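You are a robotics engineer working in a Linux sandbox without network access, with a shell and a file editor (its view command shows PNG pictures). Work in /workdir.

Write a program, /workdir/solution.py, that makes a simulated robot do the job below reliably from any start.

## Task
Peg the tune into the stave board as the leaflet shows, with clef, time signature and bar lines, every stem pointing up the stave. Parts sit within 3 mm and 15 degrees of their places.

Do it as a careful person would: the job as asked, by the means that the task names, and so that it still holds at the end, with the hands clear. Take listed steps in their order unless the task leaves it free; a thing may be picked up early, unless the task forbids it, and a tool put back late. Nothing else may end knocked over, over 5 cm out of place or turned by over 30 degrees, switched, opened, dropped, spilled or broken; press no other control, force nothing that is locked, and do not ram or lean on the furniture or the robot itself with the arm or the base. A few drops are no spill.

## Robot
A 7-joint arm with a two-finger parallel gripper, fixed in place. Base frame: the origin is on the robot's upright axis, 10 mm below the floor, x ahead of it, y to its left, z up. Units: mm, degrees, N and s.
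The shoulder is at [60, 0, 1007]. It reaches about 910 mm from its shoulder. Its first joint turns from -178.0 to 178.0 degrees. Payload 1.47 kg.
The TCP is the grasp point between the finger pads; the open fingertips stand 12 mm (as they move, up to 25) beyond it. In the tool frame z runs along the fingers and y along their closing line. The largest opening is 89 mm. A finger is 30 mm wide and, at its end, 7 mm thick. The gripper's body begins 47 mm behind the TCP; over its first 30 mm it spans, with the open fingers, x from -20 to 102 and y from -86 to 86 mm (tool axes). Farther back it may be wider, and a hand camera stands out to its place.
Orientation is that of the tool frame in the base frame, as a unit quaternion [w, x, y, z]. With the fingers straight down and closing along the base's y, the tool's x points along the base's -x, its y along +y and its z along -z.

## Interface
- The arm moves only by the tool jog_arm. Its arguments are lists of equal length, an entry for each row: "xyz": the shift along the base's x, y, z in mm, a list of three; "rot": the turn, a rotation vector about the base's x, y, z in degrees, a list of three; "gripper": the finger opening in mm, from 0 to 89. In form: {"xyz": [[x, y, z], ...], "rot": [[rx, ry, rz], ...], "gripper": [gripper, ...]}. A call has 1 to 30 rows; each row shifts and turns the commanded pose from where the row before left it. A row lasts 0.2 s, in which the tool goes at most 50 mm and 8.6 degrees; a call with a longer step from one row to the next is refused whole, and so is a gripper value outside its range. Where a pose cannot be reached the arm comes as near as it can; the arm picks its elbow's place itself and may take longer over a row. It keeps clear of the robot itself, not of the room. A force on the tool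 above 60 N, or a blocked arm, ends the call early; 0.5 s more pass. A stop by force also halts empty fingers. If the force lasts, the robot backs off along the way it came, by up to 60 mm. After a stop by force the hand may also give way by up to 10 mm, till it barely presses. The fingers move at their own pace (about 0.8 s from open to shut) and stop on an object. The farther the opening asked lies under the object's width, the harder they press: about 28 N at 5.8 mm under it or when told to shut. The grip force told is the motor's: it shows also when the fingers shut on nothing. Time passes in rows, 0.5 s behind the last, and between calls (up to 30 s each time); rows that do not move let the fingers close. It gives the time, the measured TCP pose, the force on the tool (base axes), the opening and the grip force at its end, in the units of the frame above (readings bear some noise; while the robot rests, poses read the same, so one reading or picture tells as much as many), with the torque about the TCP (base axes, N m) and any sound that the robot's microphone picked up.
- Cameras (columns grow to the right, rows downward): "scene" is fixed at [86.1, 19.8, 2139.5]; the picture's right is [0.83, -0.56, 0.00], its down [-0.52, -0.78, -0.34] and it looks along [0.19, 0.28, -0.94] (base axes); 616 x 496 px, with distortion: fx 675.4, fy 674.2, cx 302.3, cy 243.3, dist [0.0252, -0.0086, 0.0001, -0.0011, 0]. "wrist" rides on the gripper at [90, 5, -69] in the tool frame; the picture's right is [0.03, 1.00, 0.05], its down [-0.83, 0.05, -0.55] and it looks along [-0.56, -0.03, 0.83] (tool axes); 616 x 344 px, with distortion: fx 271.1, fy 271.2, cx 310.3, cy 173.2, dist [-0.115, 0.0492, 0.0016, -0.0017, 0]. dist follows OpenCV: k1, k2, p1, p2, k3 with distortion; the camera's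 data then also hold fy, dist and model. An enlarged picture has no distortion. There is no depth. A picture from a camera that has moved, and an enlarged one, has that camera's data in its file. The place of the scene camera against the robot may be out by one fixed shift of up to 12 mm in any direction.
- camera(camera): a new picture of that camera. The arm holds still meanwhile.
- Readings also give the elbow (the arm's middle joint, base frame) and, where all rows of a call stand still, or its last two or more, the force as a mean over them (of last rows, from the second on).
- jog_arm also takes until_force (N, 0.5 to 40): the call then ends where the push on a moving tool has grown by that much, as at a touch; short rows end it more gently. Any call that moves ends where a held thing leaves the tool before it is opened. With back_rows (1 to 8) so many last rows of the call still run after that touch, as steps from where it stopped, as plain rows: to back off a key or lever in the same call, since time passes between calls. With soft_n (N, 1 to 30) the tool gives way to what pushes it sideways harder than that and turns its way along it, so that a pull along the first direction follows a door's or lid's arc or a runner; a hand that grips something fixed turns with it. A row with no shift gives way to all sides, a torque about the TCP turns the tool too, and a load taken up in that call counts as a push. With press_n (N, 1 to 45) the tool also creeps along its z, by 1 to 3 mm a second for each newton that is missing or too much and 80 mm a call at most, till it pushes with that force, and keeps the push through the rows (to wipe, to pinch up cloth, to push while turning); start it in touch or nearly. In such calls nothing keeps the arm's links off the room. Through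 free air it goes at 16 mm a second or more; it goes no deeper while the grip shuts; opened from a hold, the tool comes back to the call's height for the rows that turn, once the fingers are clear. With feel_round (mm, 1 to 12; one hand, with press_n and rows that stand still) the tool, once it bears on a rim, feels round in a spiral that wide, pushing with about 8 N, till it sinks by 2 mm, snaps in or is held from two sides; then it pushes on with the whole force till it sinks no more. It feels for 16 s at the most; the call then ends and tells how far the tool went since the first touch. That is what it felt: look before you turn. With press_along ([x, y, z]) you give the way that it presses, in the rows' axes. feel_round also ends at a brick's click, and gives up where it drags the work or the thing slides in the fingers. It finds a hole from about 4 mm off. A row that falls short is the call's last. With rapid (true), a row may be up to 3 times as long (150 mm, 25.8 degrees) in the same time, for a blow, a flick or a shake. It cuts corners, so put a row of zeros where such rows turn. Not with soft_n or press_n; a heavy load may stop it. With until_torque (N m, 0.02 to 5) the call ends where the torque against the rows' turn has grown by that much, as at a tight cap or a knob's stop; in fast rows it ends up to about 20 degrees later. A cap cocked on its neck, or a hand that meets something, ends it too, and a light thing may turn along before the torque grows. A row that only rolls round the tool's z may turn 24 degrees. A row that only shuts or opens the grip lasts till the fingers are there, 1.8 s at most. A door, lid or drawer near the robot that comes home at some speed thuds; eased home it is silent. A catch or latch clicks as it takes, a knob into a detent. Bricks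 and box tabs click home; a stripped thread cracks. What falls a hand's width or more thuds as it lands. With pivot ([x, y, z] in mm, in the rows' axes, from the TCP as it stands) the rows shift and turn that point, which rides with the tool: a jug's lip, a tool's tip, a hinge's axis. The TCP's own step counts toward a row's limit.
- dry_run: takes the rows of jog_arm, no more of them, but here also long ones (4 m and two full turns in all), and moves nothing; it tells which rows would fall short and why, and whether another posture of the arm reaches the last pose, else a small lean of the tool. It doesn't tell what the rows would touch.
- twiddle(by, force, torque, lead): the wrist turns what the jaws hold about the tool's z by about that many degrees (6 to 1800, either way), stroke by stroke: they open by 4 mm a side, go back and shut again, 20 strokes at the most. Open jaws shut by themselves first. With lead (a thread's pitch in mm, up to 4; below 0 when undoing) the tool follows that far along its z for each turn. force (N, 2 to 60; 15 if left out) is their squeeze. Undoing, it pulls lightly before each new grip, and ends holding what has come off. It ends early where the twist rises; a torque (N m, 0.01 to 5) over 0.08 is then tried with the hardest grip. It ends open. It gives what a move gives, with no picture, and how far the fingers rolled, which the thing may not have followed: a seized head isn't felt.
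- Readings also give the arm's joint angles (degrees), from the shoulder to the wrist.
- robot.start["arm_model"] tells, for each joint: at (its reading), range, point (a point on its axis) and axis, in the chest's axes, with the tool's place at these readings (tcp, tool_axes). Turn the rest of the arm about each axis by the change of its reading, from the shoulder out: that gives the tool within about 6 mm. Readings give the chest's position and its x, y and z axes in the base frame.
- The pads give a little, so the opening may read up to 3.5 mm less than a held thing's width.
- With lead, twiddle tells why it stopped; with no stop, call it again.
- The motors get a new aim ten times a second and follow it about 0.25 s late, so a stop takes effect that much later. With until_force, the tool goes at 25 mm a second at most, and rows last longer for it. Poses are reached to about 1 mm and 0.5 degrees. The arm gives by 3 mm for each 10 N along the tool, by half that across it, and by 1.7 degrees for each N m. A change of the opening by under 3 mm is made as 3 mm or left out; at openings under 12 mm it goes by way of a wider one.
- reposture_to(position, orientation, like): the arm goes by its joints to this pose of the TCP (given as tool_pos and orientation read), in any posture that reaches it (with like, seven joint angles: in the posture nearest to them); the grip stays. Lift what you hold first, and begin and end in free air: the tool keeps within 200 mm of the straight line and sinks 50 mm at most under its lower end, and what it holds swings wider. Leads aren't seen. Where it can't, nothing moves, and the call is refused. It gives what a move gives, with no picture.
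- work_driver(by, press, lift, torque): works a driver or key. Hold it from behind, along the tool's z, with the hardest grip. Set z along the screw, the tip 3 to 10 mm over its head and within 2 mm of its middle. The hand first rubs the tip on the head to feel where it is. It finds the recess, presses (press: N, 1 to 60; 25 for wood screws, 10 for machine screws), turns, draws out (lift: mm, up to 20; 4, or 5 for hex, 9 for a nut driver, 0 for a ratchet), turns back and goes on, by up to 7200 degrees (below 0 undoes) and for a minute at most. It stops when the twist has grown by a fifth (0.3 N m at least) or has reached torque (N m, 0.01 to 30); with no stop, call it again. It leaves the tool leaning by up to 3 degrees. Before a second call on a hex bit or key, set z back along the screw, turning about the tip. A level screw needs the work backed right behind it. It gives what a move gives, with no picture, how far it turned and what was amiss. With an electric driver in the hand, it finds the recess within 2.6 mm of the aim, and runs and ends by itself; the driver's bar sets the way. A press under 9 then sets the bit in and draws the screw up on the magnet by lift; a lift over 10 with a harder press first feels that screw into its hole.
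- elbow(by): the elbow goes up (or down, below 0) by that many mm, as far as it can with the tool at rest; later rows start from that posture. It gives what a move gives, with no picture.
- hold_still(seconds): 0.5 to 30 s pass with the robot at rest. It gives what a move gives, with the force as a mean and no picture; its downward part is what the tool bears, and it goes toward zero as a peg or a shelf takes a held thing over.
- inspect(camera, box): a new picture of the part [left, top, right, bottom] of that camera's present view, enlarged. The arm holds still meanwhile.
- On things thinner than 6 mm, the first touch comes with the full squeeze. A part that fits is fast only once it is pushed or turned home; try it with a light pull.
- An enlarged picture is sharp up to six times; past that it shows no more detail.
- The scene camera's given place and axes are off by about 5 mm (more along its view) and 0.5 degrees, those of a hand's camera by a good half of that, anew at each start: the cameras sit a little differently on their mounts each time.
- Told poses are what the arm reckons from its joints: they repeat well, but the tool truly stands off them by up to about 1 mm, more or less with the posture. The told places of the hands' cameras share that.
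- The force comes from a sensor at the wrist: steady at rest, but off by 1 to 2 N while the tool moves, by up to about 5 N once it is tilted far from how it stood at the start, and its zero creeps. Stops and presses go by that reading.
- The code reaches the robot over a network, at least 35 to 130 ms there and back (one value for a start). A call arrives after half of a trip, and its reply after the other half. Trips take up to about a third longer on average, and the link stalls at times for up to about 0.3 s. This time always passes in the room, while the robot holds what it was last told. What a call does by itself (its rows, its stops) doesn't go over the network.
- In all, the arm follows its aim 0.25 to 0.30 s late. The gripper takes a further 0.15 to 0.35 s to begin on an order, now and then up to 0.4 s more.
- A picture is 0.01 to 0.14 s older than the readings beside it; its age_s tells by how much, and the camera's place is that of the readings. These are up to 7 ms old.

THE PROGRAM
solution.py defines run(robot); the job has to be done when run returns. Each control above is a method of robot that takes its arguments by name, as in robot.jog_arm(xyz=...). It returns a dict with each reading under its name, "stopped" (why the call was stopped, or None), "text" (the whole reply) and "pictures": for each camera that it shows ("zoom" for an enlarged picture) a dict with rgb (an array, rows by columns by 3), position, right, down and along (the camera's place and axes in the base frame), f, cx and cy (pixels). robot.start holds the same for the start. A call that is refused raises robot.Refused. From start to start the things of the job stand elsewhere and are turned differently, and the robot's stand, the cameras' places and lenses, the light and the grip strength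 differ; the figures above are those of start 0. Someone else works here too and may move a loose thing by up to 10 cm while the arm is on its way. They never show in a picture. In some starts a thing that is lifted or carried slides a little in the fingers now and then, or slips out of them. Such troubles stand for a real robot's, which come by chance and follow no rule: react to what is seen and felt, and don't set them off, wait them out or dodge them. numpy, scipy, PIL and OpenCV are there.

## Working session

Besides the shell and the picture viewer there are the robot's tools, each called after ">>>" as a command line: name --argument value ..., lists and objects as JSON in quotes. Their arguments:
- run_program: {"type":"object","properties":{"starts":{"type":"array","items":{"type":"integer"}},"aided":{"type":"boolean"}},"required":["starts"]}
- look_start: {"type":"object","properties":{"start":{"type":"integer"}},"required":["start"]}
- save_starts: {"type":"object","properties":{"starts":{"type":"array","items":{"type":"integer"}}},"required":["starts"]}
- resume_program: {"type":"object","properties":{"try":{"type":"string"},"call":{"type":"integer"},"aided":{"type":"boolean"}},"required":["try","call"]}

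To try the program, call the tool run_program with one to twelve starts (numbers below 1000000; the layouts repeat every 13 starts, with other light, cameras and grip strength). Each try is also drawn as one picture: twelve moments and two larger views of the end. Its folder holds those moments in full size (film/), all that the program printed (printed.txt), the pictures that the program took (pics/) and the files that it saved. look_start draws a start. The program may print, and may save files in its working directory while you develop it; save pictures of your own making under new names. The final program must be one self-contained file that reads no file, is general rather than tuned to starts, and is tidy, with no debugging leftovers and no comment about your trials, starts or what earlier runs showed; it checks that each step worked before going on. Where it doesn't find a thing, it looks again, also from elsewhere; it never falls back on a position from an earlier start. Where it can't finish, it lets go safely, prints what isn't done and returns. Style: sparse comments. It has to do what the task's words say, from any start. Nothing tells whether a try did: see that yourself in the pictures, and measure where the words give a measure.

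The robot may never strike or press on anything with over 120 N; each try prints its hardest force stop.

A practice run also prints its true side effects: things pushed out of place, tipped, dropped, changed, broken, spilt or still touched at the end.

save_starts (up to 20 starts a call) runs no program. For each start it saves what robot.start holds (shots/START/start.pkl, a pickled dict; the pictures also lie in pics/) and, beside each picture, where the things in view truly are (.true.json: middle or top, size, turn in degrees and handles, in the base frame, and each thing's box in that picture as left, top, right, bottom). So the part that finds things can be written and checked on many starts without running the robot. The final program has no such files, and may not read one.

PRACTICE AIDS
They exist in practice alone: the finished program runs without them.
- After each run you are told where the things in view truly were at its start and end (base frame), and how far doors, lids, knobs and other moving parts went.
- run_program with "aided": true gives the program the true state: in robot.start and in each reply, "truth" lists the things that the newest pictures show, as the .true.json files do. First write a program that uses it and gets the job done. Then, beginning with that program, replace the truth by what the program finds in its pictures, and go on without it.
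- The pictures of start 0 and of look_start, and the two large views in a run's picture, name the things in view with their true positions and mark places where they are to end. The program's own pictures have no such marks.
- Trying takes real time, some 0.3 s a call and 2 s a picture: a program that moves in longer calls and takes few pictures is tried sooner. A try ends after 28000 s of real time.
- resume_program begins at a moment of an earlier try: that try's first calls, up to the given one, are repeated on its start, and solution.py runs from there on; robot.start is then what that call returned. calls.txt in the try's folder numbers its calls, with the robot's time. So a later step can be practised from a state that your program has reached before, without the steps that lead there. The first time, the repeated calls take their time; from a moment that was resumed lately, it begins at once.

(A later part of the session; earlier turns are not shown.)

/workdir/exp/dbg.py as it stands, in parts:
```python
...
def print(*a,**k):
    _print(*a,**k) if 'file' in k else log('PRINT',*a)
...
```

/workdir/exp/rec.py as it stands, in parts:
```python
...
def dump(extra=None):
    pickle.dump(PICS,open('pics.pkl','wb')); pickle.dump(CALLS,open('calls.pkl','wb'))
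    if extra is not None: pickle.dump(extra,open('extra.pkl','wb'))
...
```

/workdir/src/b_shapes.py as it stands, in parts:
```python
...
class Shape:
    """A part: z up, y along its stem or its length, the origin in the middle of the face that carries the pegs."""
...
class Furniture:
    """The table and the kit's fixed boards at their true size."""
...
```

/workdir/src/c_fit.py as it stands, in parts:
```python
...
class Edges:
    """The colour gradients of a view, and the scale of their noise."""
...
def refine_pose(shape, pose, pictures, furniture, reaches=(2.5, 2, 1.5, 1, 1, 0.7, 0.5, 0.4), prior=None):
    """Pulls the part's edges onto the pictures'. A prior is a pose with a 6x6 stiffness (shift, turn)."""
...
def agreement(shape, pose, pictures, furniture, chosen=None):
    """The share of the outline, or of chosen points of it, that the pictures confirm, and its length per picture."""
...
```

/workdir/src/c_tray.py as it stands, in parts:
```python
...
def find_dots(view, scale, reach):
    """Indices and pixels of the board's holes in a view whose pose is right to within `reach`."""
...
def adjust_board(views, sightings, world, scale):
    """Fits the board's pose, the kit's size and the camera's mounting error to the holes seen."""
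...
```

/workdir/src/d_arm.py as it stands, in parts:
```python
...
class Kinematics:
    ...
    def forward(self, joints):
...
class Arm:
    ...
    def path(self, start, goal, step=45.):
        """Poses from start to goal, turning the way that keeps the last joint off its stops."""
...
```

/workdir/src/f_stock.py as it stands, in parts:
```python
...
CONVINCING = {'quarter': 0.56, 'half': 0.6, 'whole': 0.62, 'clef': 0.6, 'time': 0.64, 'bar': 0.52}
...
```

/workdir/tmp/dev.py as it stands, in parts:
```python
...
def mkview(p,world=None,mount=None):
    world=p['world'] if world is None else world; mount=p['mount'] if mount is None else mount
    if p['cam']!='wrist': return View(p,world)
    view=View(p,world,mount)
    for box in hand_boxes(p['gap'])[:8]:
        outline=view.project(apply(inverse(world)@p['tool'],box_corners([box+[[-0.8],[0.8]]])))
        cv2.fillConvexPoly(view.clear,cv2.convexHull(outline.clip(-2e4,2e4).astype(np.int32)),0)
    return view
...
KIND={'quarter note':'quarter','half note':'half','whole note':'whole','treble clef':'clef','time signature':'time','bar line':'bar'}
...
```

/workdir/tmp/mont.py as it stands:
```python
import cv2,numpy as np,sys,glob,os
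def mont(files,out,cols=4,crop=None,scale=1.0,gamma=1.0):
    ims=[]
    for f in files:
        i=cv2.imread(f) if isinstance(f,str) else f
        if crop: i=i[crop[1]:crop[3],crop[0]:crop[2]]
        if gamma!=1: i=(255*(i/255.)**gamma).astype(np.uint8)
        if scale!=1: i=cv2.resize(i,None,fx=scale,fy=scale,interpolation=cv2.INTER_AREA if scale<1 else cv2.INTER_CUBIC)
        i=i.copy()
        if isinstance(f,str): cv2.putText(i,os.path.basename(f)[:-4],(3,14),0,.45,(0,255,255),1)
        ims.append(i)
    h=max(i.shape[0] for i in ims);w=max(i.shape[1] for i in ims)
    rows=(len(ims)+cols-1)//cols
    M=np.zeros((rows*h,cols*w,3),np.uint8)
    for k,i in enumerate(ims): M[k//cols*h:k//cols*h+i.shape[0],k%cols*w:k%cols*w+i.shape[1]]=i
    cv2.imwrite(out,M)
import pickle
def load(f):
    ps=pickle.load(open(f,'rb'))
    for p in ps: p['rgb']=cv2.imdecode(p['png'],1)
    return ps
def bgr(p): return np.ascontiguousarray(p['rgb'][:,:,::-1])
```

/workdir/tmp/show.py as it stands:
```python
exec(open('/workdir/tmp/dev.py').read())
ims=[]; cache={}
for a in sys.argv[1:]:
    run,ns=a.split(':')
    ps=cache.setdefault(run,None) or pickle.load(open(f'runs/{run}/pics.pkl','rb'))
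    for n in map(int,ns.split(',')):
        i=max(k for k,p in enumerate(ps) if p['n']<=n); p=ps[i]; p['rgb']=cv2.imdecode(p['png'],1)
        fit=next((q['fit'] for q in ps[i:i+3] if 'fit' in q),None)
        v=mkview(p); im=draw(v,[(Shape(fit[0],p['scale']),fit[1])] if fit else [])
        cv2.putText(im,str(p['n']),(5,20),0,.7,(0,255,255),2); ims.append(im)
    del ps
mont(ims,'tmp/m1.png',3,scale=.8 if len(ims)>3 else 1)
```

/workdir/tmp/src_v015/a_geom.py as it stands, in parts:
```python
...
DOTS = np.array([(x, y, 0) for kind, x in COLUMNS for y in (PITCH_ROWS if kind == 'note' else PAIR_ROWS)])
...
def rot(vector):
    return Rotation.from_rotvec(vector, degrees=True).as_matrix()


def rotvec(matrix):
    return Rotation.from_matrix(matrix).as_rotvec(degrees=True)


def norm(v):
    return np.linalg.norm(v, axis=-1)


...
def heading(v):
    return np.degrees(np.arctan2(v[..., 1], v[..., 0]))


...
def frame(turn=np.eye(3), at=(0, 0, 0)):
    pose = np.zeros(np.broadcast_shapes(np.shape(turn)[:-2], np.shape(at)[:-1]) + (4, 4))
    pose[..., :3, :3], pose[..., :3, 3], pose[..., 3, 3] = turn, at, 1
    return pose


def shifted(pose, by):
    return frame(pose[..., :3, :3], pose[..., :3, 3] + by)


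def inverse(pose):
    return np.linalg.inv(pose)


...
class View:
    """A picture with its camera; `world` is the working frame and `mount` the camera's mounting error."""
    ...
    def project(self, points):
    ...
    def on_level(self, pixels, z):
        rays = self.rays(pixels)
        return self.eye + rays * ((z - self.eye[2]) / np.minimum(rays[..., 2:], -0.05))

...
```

```bash
cd /workdir && cat > tmp/t_cal.py <<'EOF'
exec(open('/workdir/tmp/dev.py').read())
for run in sys.argv[1:]:
    ps=pickle.load(open(f'runs/{run}/pics.pkl','rb'))
    ref=[p for p in ps if p['tag']=='examine'][0]
    w,s,m=ref['world'],ref['scale'],ref['mount']
    print(run,'scale %.4f'%s,'mount',m[:3,3],rotvec(m[:3,:3]),'world',w[:3,3],heading(w[:3,0]))
    names={}
    for p in ps:
        for t in p['truth'] or []:
            if t['name'] not in KIND: names.setdefault(t['name'],t)
    for t in names.values(): print('  ',{k:v for k,v in t.items() if k not in('box',)})
    for p in ps:
        if p['tag'] in('calibrate','follow_board'):
            p['rgb']=cv2.imdecode(p['png'],1); v=mkview(p,w,m); d,px=find_dots(v,s,12)
            if len(d)>8:
                o=v.on_level(px,0)-DOTS[d]*s
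                A=np.column_stack([np.ones(len(d)),DOTS[d][:,:2]-DOTS[d][:,:2].mean(0)]); c=np.linalg.lstsq(A,o[:,:2],rcond=None)[0]
                print('  ',p['n'],p['tag'][:3],len(d),'off',o.mean(0)[:2],'grad%',(100*c[1:]).ravel(),'res %.2f'%np.std(o[:,:2]-A@c),np.round(p['q']).astype(int), 'age',p.get('age_s'))
EOF
python3 tmp/t_cal.py 017_start59 017_start55 017_start53 2>&1 | cut -c1-250
```

```text
017_start59 scale 0.9328 mount [ 0.   -1.31  5.24] [-0.23  0.11  0.07] world [460.   500.58 741.92] -48.33813640628448
   5 cal 98 off [-0.16  0.32] grad% [ 0.06  0.02  0.   -0.02] res 0.03 [ 48 -12   8 126 -12  40  22] age 0.025
   7 cal 37 off [-0.67 -0.62] grad% [-0.08  0.07 -0.02 -0.26] res 0.02 [55 40 10 73 -2 69 23] age 0.046
   9 cal 26 off [-0.05 -1.91] grad% [-0.51 -0.24  0.19 -0.4 ] res 0.02 [102  55 -20  67 -31  74 133] age 0.037
   11 cal 23 off [-0.24  0.25] grad% [ 0.12  0.12 -0.11  0.21] res 0.02 [52 33 -4 88 18 60 96] age 0.029
   13 cal 39 off [-1.14 -0.37] grad% [-0.72 -0.04 -0.06 -0.65] res 0.03 [ 74  58  -7  51 -24  92  66] age 0.029
   15 cal 28 off [-0.47 -0.25] grad% [-0.45 -0.14  0.11 -0.3 ] res 0.02 [ 80  42 -23  89 -30  66 116] age 0.044
   17 cal 38 off [-0.7   0.37] grad% [-0.1   0.13 -0.03 -0.36] res 0.02 [36 31  2 92 -5 60 -1] age 0.038
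   19 cal 29 off [-0.07  1.03] grad% [ 0.87 -0.02 -0.29  0.92] res 0.02 [ -15   44   33   95   31   56 -119] age 0.04
   21 cal 26 off [-0.09 -0.84] grad% [-0.44 -0.11  0.07  0.01] res 0.03 [ 44  34  14  88 -25  60 -73] age 0.022
   23 cal 26 off [0.01 0.25] grad% [ 0.64 -0.04 -0.15  0.67] res 0.03 [   8   40   43  106   29   35 -103] age 0.044
   25 cal 40 off [-1.07 -0.05] grad% [ 0.79  0.23 -0.11  0.4 ] res 0.06 [ 15  38  23  90  20  60 -53] age 0.016
   27 cal 52 off [1.11 0.6 ] grad% [ 0.1  -0.13  0.17  0.12] res 0.03 [ 41  -2  11 140 -57  12  64] age 0.018
   760 fol 44 off [-0.26  0.66] grad% [ 0.01  0.04 -0.05 -0.08] res 0.02 [ 43   4  -2 124  -9  32   5] age 0.03
   762 fol 67 off [-0.35  0.12] grad% [-0.04  0.02 -0.01 -0.13] res 0.02 [ 50   7   4 120 -12  36  21] age 0.033
   764 fol 46 off [-0.21 -0.25] grad% [-0.01 -0.01  0.   -0.1 ] res 0.02 [ 58  14   9 111 -17  39  37] age 0.045
   1017 fol 42 off [-0.19 -0.03] grad% [-0.04 -0.06  0.05 -0.15] res 0.04 [ 56   5 -15 124  -7  32   4] age 0.032
   1019 fol 66 off [-0.41 -0.32] grad% [-0.09 -0.08  0.08 -0.18] res 0.03 [ 62   7  -9 120 -10  35  19] age 0.04
   1021 fol 46 off [-0.39 -0.64] grad% [-0.11 -0.08  0.08 -0.21] res 0.02 [ 69  13  -3 112 -12  38  33] age 0.033
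017_start55 scale 0.9360 mount [-0.61  0.96 -0.83] [0.05 0.13 0.15] world [558.04  30.1  754.95] -88.67022419203279
   {'name': 'stave board', 'centre': [558.0, 31.0, 745.0], 'size': [490.0, 140.0, 19.0], 'yaw': -89.0, 'tilt': 0, 'foot_top_z': [736.0, 755.0]}
   {'name': 'stave tune work board', 'centre': [492.0, 29.0, 737.0], 'size': [749.0, 318.0, 20.0], 'yaw': -89.0, 'tilt': 0, 'foot_top_z': [728.0, 747.0]}
   9 cal 98 off [-0.35  0.49] grad% [-0.    0.02  0.01 -0.12] res 0.02 [ 22 -28 -15 132  -7  60   8] age 0.092
   11 cal 36 off [ 0.23 -0.29] grad% [-0.03 -0.03  0.04 -0.21] res 0.02 [ 24  31 -11  82  13  86  11] age 0.114
   13 cal 27 off [-0.06  0.04] grad% [-0.   -0.04 -0.04  0.14] res 0.02 [ 73  34 -28 100 -27  69 130] age 0.119
   15 cal 23 off [ 0.01 -0.35] grad% [-0.12  0.05 -0.04  0.17] res 0.02 [ 39   6 -41 126  28  48  79] age 0.097
   17 cal 39 off [0.06 0.11] grad% [-0.03 -0.07 -0.03 -0.1 ] res 0.02 [ 56  22 -33 110 -15  65  66] age 0.092
   19 cal 28 off [-0.19  0.15] grad% [ 0.02  0.01 -0.04  0.17] res 0.02 [ 66  15 -53 132 -41  46 123] age 0.097
   21 cal 39 off [ 0.26 -0.06] grad% [-0.03 -0.05  0.07 -0.21] res 0.02 [ 23  15 -40 116  13  60 -25] age 0.099
   23 cal 29 off [ 0.22 -0.24] grad% [-0.15 -0.    0.05  0.03] res 0.02 [ -23   33  -27  100   49   85 -142] age 0.121
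   25 cal 25 off [ 0.1 -0.1] grad% [-0.16 -0.07  0.02  0.11] res 0.02 [ 24   8 -15 121 -19  55 -80] age 0.099
   27 cal 26 off [0.01 0.19] grad% [-0.09  0.01 -0.05  0.1 ] res 0.01 [   6   11  -15  128   52   59 -126] age 0.097
   29 cal 37 off [-0.22  0.14] grad% [0.09 0.07 0.01 0.06] res 0.02 [  4  23 -27 107  38  79 -78] age 0.095
   31 cal 56 off [-0.06 -0.01] grad% [ 0.03  0.01  0.01 -0.06] res 0.02 [  6 -16  -1 162   0   9   2] age 0.11
   224 fol 50 off [-5.22 -2.74] grad% [ 0.08 -0.54  0.58 -0.06] res 0.07 [ 126   23 -142  141   27   46  -36] age 0.113
   226 fol 64 off [-4.99 -1.81] grad% [ 0.04 -0.6   0.63 -0.06] res 0.02 [ 135   30 -135  143   34   48  -23] age 0.121
   229 fol 49 off [-5.07 -1.34] grad% [ 0.09 -0.59  0.61 -0.02] res 0.02 [ 168   20 -149  141   16   40    7] age 0.123
   248 fol 49 off [-5.35 -2.8 ] grad% [ 0.09 -0.56  0.58 -0.01] res 0.02 [ 127   24 -142  142   28   45  -35] age 0.114
   250 fol 68 off [-5.27 -1.91] grad% [ 0.15 -0.61  0.63  0.05] res 0.02 [ 135   30 -134  143   34   48  -22] age 0.098
   253 fol 46 off [-5.26 -1.24] grad% [ 0.17 -0.61  0.63  0.06] res 0.02 [ 172   19 -152  141   14   40   10] age 0.123
   539 fol 49 off [-5.2  -2.54] grad% [ 0.03 -0.6   0.63 -0.06] res 0.02 [  1 -20 -14 143   0  41 -14] age 0.111
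   541 fol 68 off [-5.18 -2.06] grad% [ 0.05 -0.58  0.6  -0.06] res 0.02 [  6 -22  -2 145   2  40   2] age 0.095
   543 fol 46 off [-5.25 -1.26] grad% [ 0.04 -0.61  0.62 -0.06] res 0.02 [ 12 -17   9 141   4  38  17] age 0.119
   798 fol 49 off [-5.37 -2.77] grad% [ 0.06 -0.58  0.6  -0.03] res 0.02 [-23 -19   9 143  12  42 -23] age 0.101
   800 fol 68 off [-5.23 -1.76] grad% [ 0.04 -0.58  0.61 -0.06] res 0.02 [-16 -23  20 145  15  41  -8] age 0.115
   802 fol 46 off [-5.13 -1.22] grad% [ 0.05 -0.57  0.59 -0.05] res 0.02 [-11 -19  31 141  15  40  10] age 0.113
017_start53 scale 0.9476 mount [1.88 1.42 0.41] [0.1  0.19 0.37] world [444.5  385.33 750.58] -48.53963568116008
   5 cal 98 off [-0.36  0.3 ] grad% [ 0.04  0.02  0.01 -0.05] res 0.02 [ 39 -31   9 140  -4  46   8] age 0.045
   7 cal 36 off [ 0.28 -0.02] grad% [-0.03  0.02  0.03 -0.25] res 0.02 [ 50  46  18  58 -10  96  21] age 0.045
   9 cal 27 off [-0.21  0.06] grad% [-0.13 -0.03 -0.06  0.03] res 0.02 [ 90  44  -3  79 -35  86 129] age 0.02
   11 cal 23 off [-0.11 -0.06] grad% [-0.04  0.03  0.01  0.2 ] res 0.02 [ 42  16  -3 112  21  56  84] age 0.033
   13 cal 40 off [ 0.04 -0.04] grad% [-0.12 -0.08 -0.02 -0.2 ] res 0.02 [ 68  33  -2  90 -28  81  72] age 0.048
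   15 cal 28 off [-0.08  0.01] grad% [-0.15  0.01 -0.05  0.04] res 0.02 [ 69  21 -14 115 -41  60 121] age 0.051
   17 cal 38 off [ 0.06 -0.14] grad% [ 0.06  0.03 -0.01 -0.08] res 0.01 [ 33  18  -3 109  -5  57  -9] age 0.053
   19 cal 28 off [-0.04  0.04] grad% [-0.02  0.01  0.04  0.14] res 0.02 [  -8   31   10  103   42   67 -133] age 0.049
   21 cal 25 off [-0.33  0.12] grad% [-0.24 -0.04  0.02  0.04] res 0.02 [ 36  13  15 116 -26  49 -75] age 0.051
   23 cal 26 off [ 0.07 -0.2 ] grad% [-0.01 -0.01  0.02  0.15] res 0.01 [  10   17   28  125   51   43 -124] age 0.023
   25 cal 38 off [ 0.2  -0.07] grad% [ 0.    0.04  0.11 -0.03] res 0.02 [ 14  24  13 106  25  63 -65] age 0.046
   27 cal 52 off [-0.14  0.21] grad% [ 0.1  -0.01  0.02  0.04] res 0.02 [ 17 -28  37 161  19  11  -3] age 0.052
   560 fol 30 off [-0.02  0.21] grad% [ 0.03  0.    0.01 -0.07] res 0.02 [ 18 -10  14 137  -3  35  -8] age 0.027
   562 fol 38 off [0.21 0.4 ] grad% [ 0.05  0.02 -0.13 -0.1 ] res 0.20 [ 24 -11  23 136  -2  38   7] age 0.043
   564 fol 28 off [-0.16  0.39] grad% [-0.01 -0.01 -0.09 -0.11] res 0.04 [ 28  -6  34 131  -6  40  25] age 0.036
   572 fol 30 off [-0.14  0.25] grad% [-0.01  0.01  0.01 -0.1 ] res 0.02 [ 27 -10   5 136  -6  36  -6] age 0.046
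   574 fol 37 off [-0.08  0.26] grad% [ 0.1   0.01 -0.11 -0.03] res 0.06 [ 32 -11  15 136  -6  38  10] age 0.035
   576 fol 28 off [0.09 0.48] grad% [-0.05 -0.01 -0.1  -0.14] res 0.04 [ 37  -6  24 131  -8  40  27] age 0.051
```

```bash
cd /workdir && cat > tmp/t_cal2.py <<'EOF'
exec(open('/workdir/tmp/dev.py').read())
_ls=least_squares
def least_squares(*a,**k):
    r=_ls(*a,**k); print('     status',r.status,'nfev',r.nfev,'cost %.1f'%r.cost,'opt %.2g'%r.optimality); return r
for run in sys.argv[1:]:
    ps=pickle.load(open(f'runs/{run}/pics.pkl','rb'))
    views=[];sg=[]
    for p in ps:
        if p['tag']=='calibrate':
            p['rgb']=cv2.imdecode(p['png'],1); v=mkview(p); d,px=find_dots(v,p['scale'],25 if len(views)<2 else 12)
            if len(d)<14: continue
            views.append(v); sg.append((d,px))
            if len(views)>=2:
                t=time.time(); w,s,m,e=adjust_board(views,sg,p['world'],p['scale'])
                print(p['n'],len(d),w[:3,3],'%.4f'%s,m[:3,3],rotvec(m[:3,:3]),'%.3f'%e,'%.1fs'%(time.time()-t))
EOF
python3 tmp/t_cal2.py 017_start59; cat > tmp/t_tr.py <<'EOF'
import pickle,sys
ps=pickle.load(open(f'runs/{sys.argv[1]}/pics.pkl','rb')); last={}
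for p in ps:
    for t in p['truth'] or []:
        if 'board' in t['name']:
            k=(t['centre'],t['yaw'],t['tilt'])
            if last.get(t['name'])!=k: print(p['n'],t['name'],k); last[t['name']]=k
EOF
python3 tmp/t_tr.py 017_start55; ls runs/017_start55; cat runs/017_start55/printed.txt | tail -40 | cut -c1-250
```

```text
     status 2 nfev 17 cost 5.1 opt 3.7e-05
7 37 [459.08 500.14 744.65] 0.9339 [-0.12 -0.12  2.28] [-0.3   0.06  0.32] 0.026 0.0s
     status 2 nfev 15 cost 22.0 opt 0.00011
9 26 [458.18 501.31 743.48] 0.9340 [-1.4  -0.04  3.24] [-0.26  0.08  0.06] 0.031 0.0s
     status 2 nfev 21 cost 35.3 opt 0.0001
11 23 [459.77 500.5  741.91] 0.9340 [ 0.41 -1.48  4.7 ] [-0.32  0.1  -0.14] 0.039 0.1s
     status 2 nfev 17 cost 51.5 opt 0.00015
13 39 [459.73 500.12 741.77] 0.9344 [ 0.59 -1.27  4.52] [-0.21  0.06  0.08] 0.043 0.1s
     status 2 nfev 16 cost 59.4 opt 0.00014
15 29 [459.72 500.16 741.56] 0.9339 [ 0.66 -1.41  4.77] [-0.2   0.04  0.07] 0.052 0.1s
     status 2 nfev 20 cost 77.7 opt 0.00023
17 38 [459.6  500.39 741.67] 0.9327 [ 0.53 -1.21  5.1 ] [-0.2   0.05  0.06] 0.053 0.1s
     status 2 nfev 14 cost 105.1 opt 0.00023
19 29 [459.88 500.71 741.52] 0.9342 [ 0.09 -1.37  4.97] [-0.21  0.07  0.02] 0.053 0.1s
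     status 2 nfev 14 cost 121.4 opt 0.00017
21 26 [459.8  500.44 741.47] 0.9340 [ 0.3  -1.53  5.03] [-0.25  0.08  0.03] 0.056 0.1s
     status 2 nfev 19 cost 137.4 opt 0.00048
23 26 [459.93 500.49 741.51] 0.9333 [ 0.2  -1.65  5.23] [-0.27  0.07  0.07] 0.057 0.2s
     status 2 nfev 20 cost 175.2 opt 0.00032
25 40 [459.95 500.55 741.73] 0.9330 [ 0.05 -1.4   5.31] [-0.23  0.11  0.11] 0.063 0.2s
     status 2 nfev 22 cost 210.4 opt 0.00041
27 52 [460.   500.58 741.92] 0.9328 [ 0.   -1.31  5.24] [-0.23  0.11  0.07] 0.070 0.3s
3 stave board ([558.0, 31.0, 745.0], -89.0, 0)
9 stave tune work board ([492.0, 29.0, 737.0], -89.0, 0)
222 stave board ([556.0, 36.0, 745.0], -89.0, 0)
224 stave tune work board ([493.0, 29.0, 737.0], -89.0, 0)
calls.pkl
calls.txt
extra.pkl
film
film.png
log.txt
pics
pics.pkl
printed.txt
solution.py
RuntimeError('dev cap')
```

```bash
cd /workdir && cat tmp/c2.py; python3 tmp/c2.py 017_start55 208-222 | cut -c1-420; python3 tmp/show.py 017_start55:211,222,224
```

```text
import pickle,sys,numpy as np
np.set_printoptions(suppress=True,precision=1,linewidth=200)
run=sys.argv[1]; C=pickle.load(open(f'runs/{run}/calls.pkl','rb')); W=pickle.load(open(f'runs/{run}/extra.pkl','rb'))['world']
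import re,json
for a in sys.argv[2:]:
  lo,hi=map(int,a.split('-'))
  for n,name,kw,text in C:
    if lo<=n<=hi:
        d=dict(l.split(': ',1) for l in text.split('\n') if ': ' in l)
        p=(np.array(json.loads(d['tool_pos']))-W[:3,3])@W[:3,:3]
        xyz=np.array(kw.get('xyz',[[0,0,0]]))@W[:3,:3]; r=np.array(kw.get('rot',[[0,0,0]]))@W[:3,:3]
        print(n,d['time_s'],'rows',len(xyz),'sum',xyz.sum(0),'max %.0f'%np.linalg.norm(xyz,axis=1).max(),'rot',r.sum(0),'->',p,'gap',d['finger_gap'],d['finger_force'],[l[:60] for l in text.split('\n') if l.startswith(('stopped','heard'))])
  print()
208 444.2 rows 17 sum [547.3  73.3  29.5] max 42 rot [ -0.1  -0.6 -62. ] -> [210.7 -20.4  63.7] gap 13.9 16.5 []
209 445.7 rows 1 sum [0. 0. 0.] max 0 rot [0. 0. 0.] -> [210.3 -20.3  64. ] gap 13.9 16.9 []
210 446.9 rows 2 sum [  0.2   0.1 -13.3] max 7 rot [ 0.1  0.3 -0.6] -> [210.4 -20.1  51.4] gap 13.9 16.6 []
212 448.8 rows 5 sum [ -0.1  -0.  -11.8] max 3 rot [-0.4 -0.1  0.4] -> [210.1 -20.8  38.8] gap 13.9 16.8 []
213 449.8 rows 2 sum [0.1 0.3 0.3] max 0 rot [ 0.2 -0.1 -0.2] -> [210.1 -20.7  38.9] gap 13.9 16.3 []
214 450.8 rows 2 sum [0.1 0.3 0.3] max 0 rot [ 0.2 -0.1 -0.2] -> [210.8 -19.4  39.7] gap 13.9 17.2 []
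215 452.5 rows 9 sum [ -0.3  -0.4 -12.5] max 1 rot [0.2 0.3 0.3] -> [210.6 -19.6  36.9] gap 13.9 16.5 ['stopped in row 6: the force on the tool changed by as much a']
216 454.4 rows 6 sum [0. 0. 0.] max 0 rot [0. 0. 0.] -> [210.6 -19.5  36.9] gap 13.9 16.9 []
217 456.2 rows 6 sum [0. 0. 0.] max 0 rot [0. 0. 0.] -> [211.2 -19.2  36.2] gap 13.9 16.4 []
218 473.6 rows 6 sum [0. 0. 0.] max 0 rot [0. 0. 0.] -> [210.5 -21.   25.2] gap 13.9 17.2 []
219 474.6 rows 1 sum [0.  0.  2.3] max 2 rot [0. 0. 0.] -> [205.7 -23.9  25.2] gap 13.9 16.5 []
220 476.7 rows 3 sum [0. 0. 0.] max 0 rot [0. 0. 0.] -> [205.6 -23.9  25.2] gap 21.2 0.1 []
221 478.3 rows 5 sum [-0.2 -0.2 30. ] max 7 rot [0. 0. 0.] -> [204.3 -26.   50.4] gap 21.2 0.1 []
```

View /workdir/tmp/m1.png

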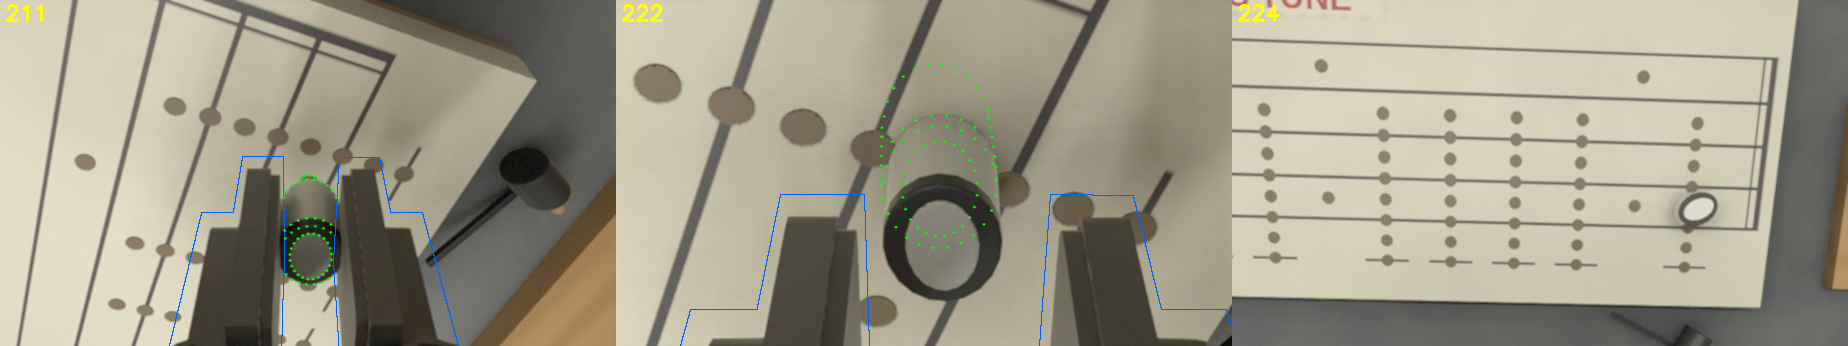

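```bash
cd /workdir && cat > tmp/t_cal3.py <<'EOF'
exec(open('/workdir/tmp/dev.py').read())
st=pickle.load(open('shots/0/start.pkl','rb')); K=Kinematics(st)
def data(run):
    f=f'tmp/cal_{run}.pkl'
    if os.path.exists(f): return pickle.load(open(f,'rb'))
    ps=pickle.load(open(f'runs/{run}/pics.pkl','rb'))
    ref=[p for p in ps if p['tag']=='examine'][0]; w,s,m=ref['world'],ref['scale'],ref['mount']
    out=[]
    for p in ps:
        if p['tag']=='calibrate':
            p['rgb']=cv2.imdecode(p['png'],1); v=mkview(p,w,m); d,px=find_dots(v,s,12)
            if len(d)>=14:
                q={k:p[k] for k in p if k not in('rgb','png','truth')}; q['rgb']=np.zeros((2,2,3)); out.append((q,d,px))
    pickle.dump((w,s,m,out),open(f,'wb')); return w,s,m,out
def fit(run,use):
    w,s,m,D=data(run); V=[View(q) for q,_,_ in D]; Q=np.array([q['q'] for q,_,_ in D]); T0=K.forward(Q)[0]
    pri=np.concatenate([[9,9,9],[1 if 'tilt' in use else 1e-3]*2,[9],[3],[3]*3,[.4]*3,[.15 if 'joint' in use else 1e-4]*7,[1 if 'f' in use else 1e-3]])
    def res(p):
        W=w@frame(rot(p[3:6]),p[:3]); S=s*(1+p[6]/100); M=frame(rot(p[10:13]),p[7:10]); E=K.forward(Q+p[13:20])[0]@inverse(T0)
        out=[]
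        for v,(q,d,px),e in zip(V,D,E):
            v.pose=inverse(W)@e@v.told@M; v.focal=np.array([q['f']]*2)*(1+p[20]/100)
            out.append((v.project(DOTS[d]*S)-px).ravel()*norm(v.eye-DOTS[d].mean(0)*S)/q['f']/0.15/np.sqrt(len(d)/6))
        return np.concatenate(out+[p/pri])
    r=least_squares(res,np.zeros(21),x_scale=pri)
    print('  ',use,'cost %.0f'%r.cost,'w',r.x[:6],'s %.2f'%r.x[6],'m',r.x[7:13],'j',r.x[13:20],'f %.2f'%r.x[20])
for run in sys.argv[1:]:
    print(run)
    for use in ('','tilt','joint','f','tilt joint f'): fit(run,use)
EOF
python3 tmp/t_cal3.py 017_start59 017_start55 017_start53 | cut -c1-250; python3 - <<'EOF'
import pickle
C=pickle.load(open('/workdir/runs/017_start55/calls.pkl','rb'))
for n,name,kw,text in C:
    if n in(218,): print(text)
C=pickle.load(open('/workdir/runs/017_start59/calls.pkl','rb'))
print(C[3][3])
EOF
```

```text
017_start59
    cost 1129 w [-0.47 -0.16 -0.15  0.    0.    0.19] s -0.05 m [ 0.31 -2.17  5.37 -0.43  0.02 -0.15] j [-0.  0. -0.  0. -0. -0. -0.] f -0.00
   tilt cost 1116 w [-0.47 -0.17 -0.11  0.13  0.09  0.19] s -0.05 m [ 0.36 -2.17  5.39 -0.43  0.01 -0.15] j [-0.  0. -0.  0. -0. -0. -0.] f -0.00
   joint cost 34 w [ 1.83 -0.04 -0.66  0.   -0.    0.  ] s -0.01 m [ 0.8  -2.19  5.46 -0.44  0.    0.05] j [ 0.01 -0.05 -0.1   0.13 -0.2  -0.11  0.03] f 0.00
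   f cost 1127 w [-0.47 -0.16 -0.14  0.    0.    0.19] s -0.05 m [ 0.3  -2.28  5.84 -0.46  0.03 -0.15] j [-0.  0. -0.  0. -0. -0. -0.] f -0.22
   tilt joint f cost 31 w [ 1.85  0.01 -0.64  0.14 -0.01 -0.  ] s -0.01 m [ 0.8  -2.13  4.99 -0.41  0.01  0.05] j [ 0.01 -0.05 -0.1   0.13 -0.2  -0.11  0.03] f 0.23
017_start55
    cost 99 w [ 0.02 -0.01 -0.04  0.    0.    0.  ] s 0.01 m [-1.02  0.39 -0.96 -0.09  0.22  0.17] j [ 0.  0.  0.  0.  0.  0. -0.] f 0.00
   tilt cost 89 w [ 0.03 -0.01 -0.05  0.    0.08  0.  ] s 0.01 m [-0.96  0.37 -0.94 -0.1   0.2   0.17] j [-0.  0.  0.  0.  0.  0. -0.] f 0.00
   joint cost 76 w [-0.77 -0.61 -0.86 -0.    0.    0.11] s -0.02 m [-0.82  0.41 -0.99 -0.13  0.17  0.15] j [-0.    0.08  0.1   0.05  0.02 -0.04 -0.02] f 0.00
   f cost 99 w [ 0.02 -0.01 -0.04  0.    0.    0.  ] s 0.00 m [-1.03  0.43 -1.09 -0.08  0.22  0.17] j [-0.  0.  0.  0.  0.  0. -0.] f 0.06
   tilt joint f cost 72 w [-0.72 -0.59 -0.83 -0.12  0.05  0.1 ] s -0.04 m [-0.84  0.43 -1.2  -0.12  0.17  0.15] j [-0.    0.06  0.1   0.06  0.01 -0.04 -0.01] f 0.12
017_start53
    cost 57 w [-0.02 -0.02 -0.09  0.   -0.    0.01] s -0.03 m [ 1.47  0.92  0.45 -0.01  0.29  0.38] j [-0.  0.  0.  0.  0.  0.  0.] f 0.00
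   tilt cost 56 w [-0.02 -0.02 -0.06  0.07 -0.02  0.01] s -0.03 m [ 1.45  0.93  0.45 -0.01  0.29  0.37] j [-0.  0.  0.  0.  0.  0.  0.] f 0.00
   joint cost 38 w [-0.28 -0.05  0.69  0.   -0.    0.04] s -0.04 m [1.34 1.3  0.26 0.07 0.31 0.31] j [-0.   -0.05  0.01 -0.02  0.03  0.07  0.04] f 0.00
   f cost 56 w [-0.02 -0.02 -0.1   0.   -0.    0.01] s -0.03 m [1.47 1.01 0.12 0.01 0.29 0.38] j [-0.  0.  0.  0.  0.  0.  0.] f 0.15
   tilt joint f cost 36 w [-0.24 -0.03  0.8   0.1  -0.02  0.04] s -0.04 m [1.32 1.33 0.21 0.08 0.32 0.32] j [-0.   -0.05  0.01 -0.02  0.03  0.07  0.03] f 0.02
time_s: 473.6
tool_pos: [538.4, -175.6, 780.1]
orientation: [-0.001, 0.824, -0.567, 0.01]
contact_force: [4.6, -5.5, 7.2]
mean force: [-2.17, 0.25, 7.19]
wrist_torque: [-0.27, -0.18, -0.05]
finger_gap: 13.9
finger_force: 17.2
joint angles: [129.1, -27.1, -148.5, 119.8, -23.2, 37.7, 65.2]
elbow: [191.0, -117.0, 1247.1]
joints allow a turn about the tool's z of: [120.0, -270.0]
the tool went since the first touch: [-1.3, 0.2, -2.5]
chest position: [-0.1, -0.1, 1007.0]
chest axes: [[1.0, 0.0, 0.0], [0.0, 1.0, 0.0001], [0.0, -0.0001, 1.0]]
time_s: 18.8
tool_pos: [220.4, 625.8, 836.3]
orientation: [-0.008, 0.88, -0.253, 0.403]
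contact_force: [0.4, -0.1, 0.1]
wrist_torque: [0.0, 0.04, 0.01]
finger_gap: 88.8
finger_force: 0.2
joint angles: [102.0, 55.3, -19.7, 67.3, -31.0, 74.4, 133.4]
elbow: [21.1, 267.1, 1133.0]
joints allow a turn about the tool's z of: [40.0, -320.0]
chest position: [-0.1, 0.0, 1006.7]
chest axes: [[1.0, 0.0001, 0.0], [-0.0001, 1.0, 0.0], [0.0, 0.0, 1.0]]
```

```bash
cd /workdir && ls runs/*/pics.pkl | tr '\n' ' '; cat > tmp/t_cal4.py <<'EOF'
exec(open('/workdir/tmp/t_cal3.py').read().split("def fit")[0])
def fit(run,sj,play=.25):
    w,s,m,D=data(run); V=[View(q) for q,_,_ in D]; Q=np.array([q['q'] for q,_,_ in D]); T0=K.forward(Q)[0]
    def un(p): return w@frame(rot(p[3]*Z),p[:3]),s*(1+p[4]/100),frame(rot(p[8:11]),p[5:8]),p[11:18]
    def res(p):
        W,S,M,J=un(p); E=K.forward(Q+J)[0]@inverse(T0); sl=p[18:].reshape(-1,3)
        out=[]
        for v,(q,d,px),e,a in zip(V,D,E,sl):
            v.pose=shifted(inverse(W)@e@v.told@M,a)
            out.append((v.project(DOTS[d]*S)-px).ravel()/.3)
        return np.concatenate(out+[sl.ravel()/play,p[5:11]/np.repeat([3,.4],3),p[4:5]/3,J/sj])
    r=least_squares(res,np.zeros(18+3*len(V)),loss='soft_l1',f_scale=2)
    return un(r.x)+(np.sqrt((r.x[18:]**2).mean()),)
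for run in sys.argv[1:]:
    ps=pickle.load(open(f'runs/{run}/pics.pkl','rb'))
    G=[]
    for i,p in enumerate(ps):
        if p['tag']=='take': break
        if p['tag']=='examine' and 'fit' in p and len(G)<16:
            g=ps[i-2:i+1]
            for q in g: q['rgb']=cv2.imdecode(q['png'],1)
            G.append((p,g,[Edges(mkview(q)) for q in g]))
    for sj,play in ((1e-4,.25),(.1,.25),(.1,.15),(.2,.15)):
        W,S,M,J,rms=fit(run,sj,play); sc=[]; er=[]
        for p,g,E in G:
            for q,e in zip(g,E):
                Q=np.array([q['q']]); e.view.pose=inverse(W)@(K.forward(Q+J)[0]@inverse(K.forward(Q)[0]))[0]@e.view.told@M
            sh=Shape(p['fit'][0],S); F=Furniture(S); r=refine_pose(sh,p['fit'][1],E,F); sc.append(agreement(sh,r,E,F)[0]-CONVINCING[sh.kind])
        print(run,sj,play,'rms %.2f'%rms,'J',J,'mean %.3f'%np.mean(sc),'low',np.sort(sc)[:3],flush=True)
EOF
nproc; for r in 017_start59 017_start55 017_start53 017_start52 017_start56 017_start58; do python3 tmp/t_cal4.py $r > tmp/o_$r.txt 2>&1 & done; wait; cat tmp/o_017*.txt
```

```text
runs/005_start0/pics.pkl runs/006_start0/pics.pkl runs/006_start20/pics.pkl runs/006_start3/pics.pkl runs/007_start0/pics.pkl runs/007_start20/pics.pkl runs/007_start3/pics.pkl runs/008_start0/pics.pkl runs/009_start1/pics.pkl runs/009_start10/pics.pkl runs/009_start12/pics.pkl runs/009_start17/pics.pkl runs/009_start2/pics.pkl runs/009_start6/pics.pkl runs/009_start7/pics.pkl runs/009_start8/pics.pkl runs/009_start9/pics.pkl runs/012_start0/pics.pkl runs/012_start1/pics.pkl runs/012_start3/pics.pkl runs/013_start10/pics.pkl runs/013_start3/pics.pkl runs/013_start6/pics.pkl runs/013_start9/pics.pkl runs/014_start0/pics.pkl runs/014_start1/pics.pkl runs/014_start10/pics.pkl runs/014_start12/pics.pkl runs/014_start3/pics.pkl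 runs/014_start6/pics.pkl runs/014_start9/pics.pkl runs/015_start10/pics.pkl runs/015_start17/pics.pkl runs/015_start2/pics.pkl runs/015_start45/pics.pkl runs/015_start7/pics.pkl runs/015_start8/pics.pkl runs/016_start0/pics.pkl runs/016_start1/pics.pkl runs/016_start12/pics.pkl runs/016_start2/pics.pkl runs/016_start8/pics.pkl runs/016_start9/pics.pkl runs/017_start52/pics.pkl runs/017_start53/pics.pkl runs/017_start55/pics.pkl runs/017_start56/pics.pkl runs/017_start58/pics.pkl runs/017_start59/pics.pkl 2
017_start52 0.0001 0.25 rms 0.19 J [ 0. -0. -0. -0. -0. -0. -0.] mean 0.214 low [0.14 0.15 0.15]
017_start52 0.1 0.25 rms 0.15 J [-0.    0.02 -0.03  0.01 -0.03 -0.04 -0.  ] mean 0.212 low [0.13 0.14 0.14]
017_start52 0.1 0.15 rms 0.14 J [-0.    0.02 -0.03  0.01 -0.03 -0.04 -0.  ] mean 0.212 low [0.13 0.14 0.14]
017_start52 0.2 0.15 rms 0.14 J [-0.    0.02 -0.03  0.01 -0.03 -0.04 -0.01] mean 0.212 low [0.13 0.14 0.15]
017_start53 0.0001 0.25 rms 0.15 J [-0.  0.  0.  0. -0.  0.  0.] mean 0.202 low [0.08 0.1  0.13]
017_start53 0.1 0.25 rms 0.14 J [-0.    0.01  0.01  0.04 -0.01 -0.    0.02] mean 0.197 low [0.08 0.09 0.14]
017_start53 0.1 0.15 rms 0.13 J [-0.    0.    0.01  0.04 -0.01  0.01  0.02] mean 0.197 low [0.08 0.08 0.13]
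017_start53 0.2 0.15 rms 0.13 J [-0.    0.    0.01  0.04 -0.01  0.01  0.06] mean 0.197 low [0.08 0.08 0.14]
017_start55 0.0001 0.25 rms 0.18 J [0. 0. 0. 0. 0. 0. 0.] mean 0.138 low [0.03 0.05 0.06]
017_start55 0.1 0.25 rms 0.17 J [-0.    0.01  0.05  0.03  0.01 -0.01  0.  ] mean 0.134 low [0.03 0.05 0.07]
017_start55 0.1 0.15 rms 0.16 J [ 0.    0.01  0.06  0.03  0.   -0.01  0.  ] mean 0.133 low [0.03 0.05 0.06]
017_start55 0.2 0.15 rms 0.16 J [-0.    0.01  0.06  0.03  0.   -0.01  0.01] mean 0.133 low [0.03 0.05 0.06]
017_start59 0.0001 0.25 rms 0.72 J [-0.  0. -0.  0. -0. -0.  0.] mean 0.061 low [-0.21  0.    0.  ]
017_start59 0.1 0.25 rms 0.18 J [-0.    0.02 -0.15  0.2  -0.11 -0.2   0.  ] mean 0.133 low [-0.2   0.06  0.09]
017_start59 0.1 0.15 rms 0.16 J [-0.    0.   -0.14  0.2  -0.12 -0.2   0.  ] mean 0.141 low [-0.2   0.09  0.1 ]
017_start59 0.2 0.15 rms 0.16 J [-0.   -0.   -0.15  0.22 -0.12 -0.2   0.01] mean 0.138 low [-0.2   0.08  0.09]
```

```bash
cd /workdir && cat > tmp/t_cal5.py <<'EOF'
exec(open('/workdir/tmp/t_cal4.py').read().split("for run in sys.argv")[0])
for run in sys.argv[1:]:
    try:
        a=fit(run,1e-4,.15); b=fit(run,.1,.15)
        print(run,'rms %.2f > %.2f'%(a[4],b[4]),b[3],b[2][:3,3],rotvec(b[2][:3,:3]),flush=True)
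    except Exception as e: print(run,repr(e))
EOF
python3 tmp/t_cal5.py 014_start0 014_start1 014_start10 014_start12 014_start3 014_start6 014_start9 > tmp/o1.txt & python3 tmp/t_cal5.py 015_start17 015_start2 015_start45 015_start7 015_start8 007_start20 017_start56 017_start58; wait; cat tmp/o1.txt; cat tmp/o_017_start56.txt; grep -n "CHOOSE #204" -A14 runs/017_start56/log.txt | cut -c1-200; python3 tmp/c2.py 017_start56 205-214 | cut -c1-300;  python3 tmp/show.py 017_start56:207
```

```text
015_start17 rms 0.15 > 0.12 [ 0.    0.02 -0.   -0.   -0.02  0.01  0.01] [-1.16 -0.88  5.96] [-0.11  0.04  0.32]
015_start2 rms 0.20 > 0.17 [ 0.   -0.06  0.01  0.03  0.01  0.06 -0.01] [-1.03 -2.55  1.05] [0.12 0.15 0.01]
015_start45 rms 0.22 > 0.13 [-0.   -0.11 -0.03  0.03 -0.02 -0.09  0.02] [-0.12  2.86 -5.68] [-0.1  -0.12  0.17]
015_start7 rms 0.18 > 0.19 [ 0.   -0.02  0.01 -0.01  0.03 -0.02  0.  ] [ 1.03  0.62 -0.61] [-0.17  0.04  0.01]
015_start8 rms 0.10 > 0.10 [ 0.    0.03  0.    0.    0.   -0.   -0.  ] [-0.83 -2.91  7.64] [0.09 0.03 0.01]
007_start20 IndexError('list index out of range')
017_start56 rms 0.15 > 0.14 [-0.   -0.    0.01  0.05  0.02 -0.02  0.  ] [-0.41 -0.83 -1.49] [ 0.29 -0.03  0.06]
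017_start58 rms 0.17 > 0.16 [-0.    0.02 -0.    0.   -0.01  0.01  0.03] [ 1.8  -5.28 -3.33] [-0.05  0.06  0.45]
014_start0 rms 0.17 > 0.13 [ 0.    0.06  0.02  0.02  0.05 -0.03  0.01] [ 2.47 -1.    3.6 ] [ 0.03 -0.16 -0.03]
014_start1 rms 0.10 > 0.09 [-0.    0.07 -0.02  0.01  0.01 -0.03 -0.01] [ 0.29 -1.31  1.32] [ 0.22  0.09 -0.14]
014_start10 rms 0.14 > 0.13 [ 0.    0.   -0.    0.07  0.01 -0.08  0.  ] [ 3.62 -1.56 -4.4 ] [-0.11 -0.18 -0.24]
014_start12 rms 0.16 > 0.15 [ 0.    0.02 -0.02 -0.01 -0.01 -0.02 -0.03] [ 0.61 -0.81 -3.01] [-0.1   0.33 -0.33]
014_start3 rms 0.30 > 0.12 [-0.    0.1  -0.02  0.1  -0.03  0.01 -0.  ] [-0.1   0.14  1.62] [0.01 0.07 0.03]
014_start6 rms 0.15 > 0.10 [-0.    0.05 -0.01  0.03 -0.01  0.   -0.01] [ 3.86  0.48 -0.07] [ 0.   -0.   -0.27]
014_start9 rms 0.17 > 0.18 [ 0.    0.01 -0.    0.   -0.01 -0.03  0.02] [ 1.22  0.33 -4.02] [0.08 0.19 0.37]
34:CHOOSE #204 t412 open14 qu(-92,-210,-1) t9 y5 u81 mv0 SEAT m9.6 w14.6 phi110 -11>-4 sh0.0 x163,-14 1s
35-  see  #207 0.85 [ 0.3 -0.2  0. ] [1 0 0] gap 22.0  ok
36-   #212 jog_ 427.6  [ -81.03 -196.17   69.78] F [ 0.4 -0.1 -0.2] gap 8.5 0.1 [16, 16, 42, 133, -37, 32, -66]  stopped in row 4: the held thing left the tool; the commanded pose is now the measured 
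37-  TROUBLE travel #212 the part has left the fingers
38-   #213 jog_ 429.4  [ -80.68 -196.06   69.78] F [ 0.6  0.3 -0.2] gap 21.2 0.0 [16, 16, 42, 133, -37, 32, -66] ['heard: thud'] 
39-PRINT Another go at a quarter note: the part has left the fingers.
40- board #220 [0.01 0.16] -0.02
41- exam #226 [ -78 -192    0] --1.00 --1.00 -> None 6s
42- exam #258 [364 -70 -12] --1.00 -> None 2s
43- exam #264 [316 -82 -12] --1.00 -> None 2s
44- exam #270 [-274  -68  -12] --1.00 -> None 2s
45- exam #276 [266 -72 -12] --1.00 -> None 2s
46- exam #282 [-368  -74  -12] --1.00 -> None 2s
47- exam #288 [364  24 -12] --1.00 -> None 2s
48- exam #294 [-184 -118  -12] --1.00 -> None 2s
205 417.7 rows 19 sum [-287.5 -226.7   28.2] max 23 rot [  5.8 -14.9 114.6] -> [ -98.4 -220.4   85.6] gap 22.0 0.1 []
206 419.8 rows 4 sum [  0.6   0.2 -36.8] max 9 rot [-0.3 -0.3  0.2] -> [ -97.8 -219.9   48.7] gap 22.0 0.0 []
208 421.7 rows 6 sum [  2.9   4.8 -26.3] max 5 rot [ 0.2 -0.3  0.3] -> [ -94.6 -214.6   22.7] gap 22.0 0.0 []
209 422.9 rows 3 sum [ 0.3  0.3 -3.1] max 2 rot [ 0.2  0.2 -0.2] -> [ -94.6 -214.7   19.7] gap 22.0 0.1 []
210 424.6 rows 3 sum [0. 0. 0.] max 0 rot [0. 0. 0.] -> [ -94.5 -214.9   19.6] gap 14.8 16.2 []
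211 426.2 rows 5 sum [-0.1 -0.1 16.1] max 3 rot [0. 0. 0.] -> [ -94.4 -214.8   35.7] gap 14.8 16.2 []
212 427.6 rows 14 sum [254.5 199.4  35. ] max 40 rot [-8.9  1.  -5.8] -> [ -80.7 -196.    69.8] gap 8.5 0.1 ['stopped in row 4: the held thing left the tool; the commande']
213 429.4 rows 3 sum [0. 0. 0.] max 0 rot [0. 0. 0.] -> [ -80.4 -195.8   69.8] gap 21.2 0.0 ['heard: thud']
214 431.0 rows 5 sum [-2.7 -5.6 29.4] max 7 rot [0. 0. 0.] -> [ -83.6 -201.1   98.8] gap 21.2 0.0 []
```

View /workdir/tmp/m1.png

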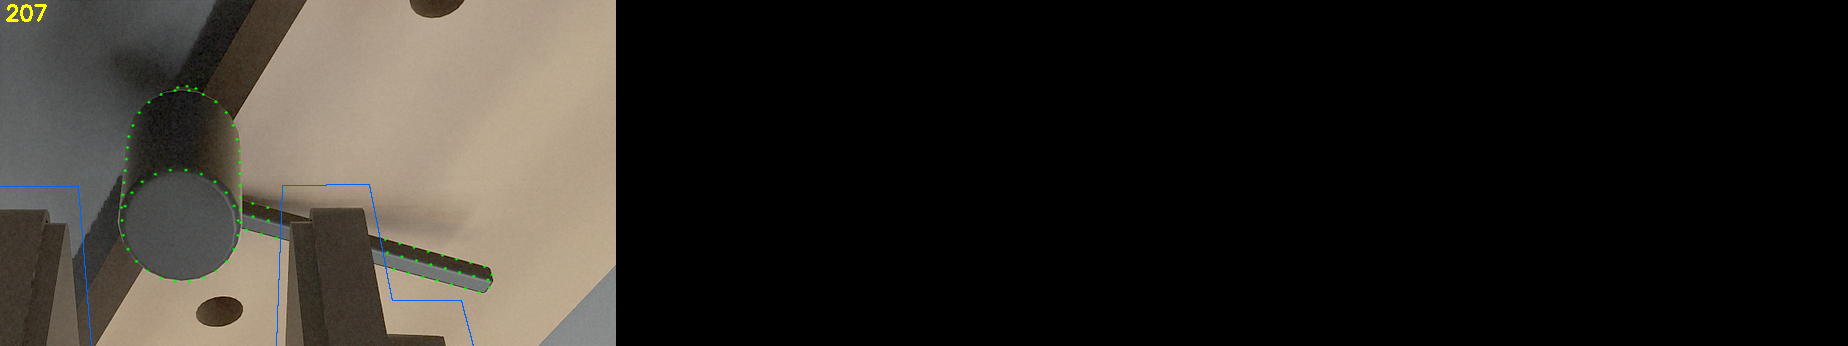

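```bash
cd /workdir && for r in runs/009_* runs/012_* runs/013_* runs/014_* runs/015_* runs/017_*; do awk -v r=$r '/^CHOOSE/{c=$0} /left the tool/{print r; print "  " substr(c,1,110); print "  " substr($0,1,110); w=1} w&&/exam/&&!/None/{print "  " substr($0,1,130); w=0} w&&/^searched/{print "  " $0; w=0}' $r/log.txt; done; ls -d runs/009_* runs/012_* runs/013_* runs/014_* runs/015_* runs/017_* | wc -l
```

```text
runs/014_start10
  CHOOSE #336 t664 open11 qu(43,-232,-18) t89 y-170 u-180 mv0 LAY m2.9 w24.1 phi-26 -4>-4 sh0.0 x-292,-180 1s
     #345 jog_ 684.5  [-281.47 -182.81   80.59] F [-0.1  0.3  0.3] gap 18.5 0.0 [78, 29, 15, 101, -13, 55, -39] 
   exam #377 [-316 -214  -12] qu+0.19 -> qu(-315,-213,-11) t91 y127 u148 ok 3s
runs/014_start10
  CHOOSE #377 t733 open11 qu(-16,-213,-11) t90 y177 u167 mv0 LAY m5.5 w14.7 phi80 -6>-11 sh0.0 x315,-176 1s
     #386 jog_ 757.4  [ 334.   -171.78   87.89] F [0.1 0.1 0.5] gap 0.0 0.2 [32, 20, -10, 112, -7, 55, -113]  st
  searched (array([ 322.17, -176.02,   65.94]),) {} missing {'quarter': 1} t 854.4
runs/014_start10
  CHOOSE #538 t1056 open8 ha(-16,-135,1) t90 y-180 u-180 mv1 LAY m9.7 w13.7 phi-80 -10>-11 sh0.0 x315,-176 2s
     #546 jog_ 1077.8  [  38.31 -139.12   86.99] F [-0.1 -0.1 -0.3] gap 7.3 0.1 [28, 17, 28, 120, -14, 54, -44] 
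   exam #579 [-24 -88 -12] ha+0.07 -> ha(-21,-87,-12) t90 y20 u129 ok 3s
runs/014_start6
  CHOOSE #601 t1147 open1 qu(123,-97,-11) t89 y98 u-17 mv0 LAY m-1.4 w3.0 phi-36 -2>-1 sh0.0 x-334,-187 5s
     #609 jog_ 1169.8  [-121.03 -134.61   79.9 ] F [ 0.7  0.1 -0.4] gap 0.0 20.8 [15, 0, 4, 144, 1, 36, 60]  sto
   exam #641 [ -52 -122  -12] qu+0.18 -> qu(-52,-116,-12) t180 y-99 u-157 ok 3s
runs/015_start10
  CHOOSE #705 t1410 open1 qu(-311,-235,-19) t90 y-158 u-179 mv0 LAY m-0.2 w24.1 phi-37 15>14 sh0.0 x-292,-180 6s
     #712 jog_ 1429.3 {'until_force': 25} [-305.27 -239.55   18.91] F [-0.1 -0.1 -0.7] gap 20.1 0.1 [78, 26, 16,
   exam #759 [-306 -234  -12] qu+0.15 -> qu(-309,-234,-19) t90 y-155 u-180 ok 3s
runs/015_start17
  CHOOSE #373 t715 open8 ba(-325,-20,-0) t0 y-0 u67 mv0 SEAT m9.7 w5.0 phi0 15>14 sh0.0 x-48,4 1s
     #382 jog_ 731.9  [-259.9   -20.16   68.68] F [ 0.2 -0.4  0.3] gap 0.0 22.6 [-92, -52, 151, 77, 21, 44, 20] 
  searched () {} missing {'bar': 1} t 1213.5
runs/015_start17
  CHOOSE #698 t1496 open5 cl(309,-20,-1) t0 y1 u177 mv0 SEAT m9.9 w32.4 phi0 5>4 sh0.0 x-240,4 3s
     #706 jog_ 1516.0  [-239.89    3.03   67.58] F [ 0.4 -0.1  0.3] gap 26.4 0.0 [61, 58, 8, 56, -11, 62, 30]  s
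   exam #720 [-240    5   14] cl+0.08 -> cl(-226,5,15) t36 y2 u-0 ok 3s
runs/017_start56
  CHOOSE #204 t412 open14 qu(-92,-210,-1) t9 y5 u81 mv0 SEAT m9.6 w14.6 phi110 -11>-4 sh0.0 x163,-14 1s
     #212 jog_ 427.6  [ -81.03 -196.17   69.78] F [ 0.4 -0.1 -0.2] gap 8.5 0.1 [16, 16, 42, 133, -37, 32, -66]  
  searched () {} missing {'quarter': 1} t 796.0
42
```

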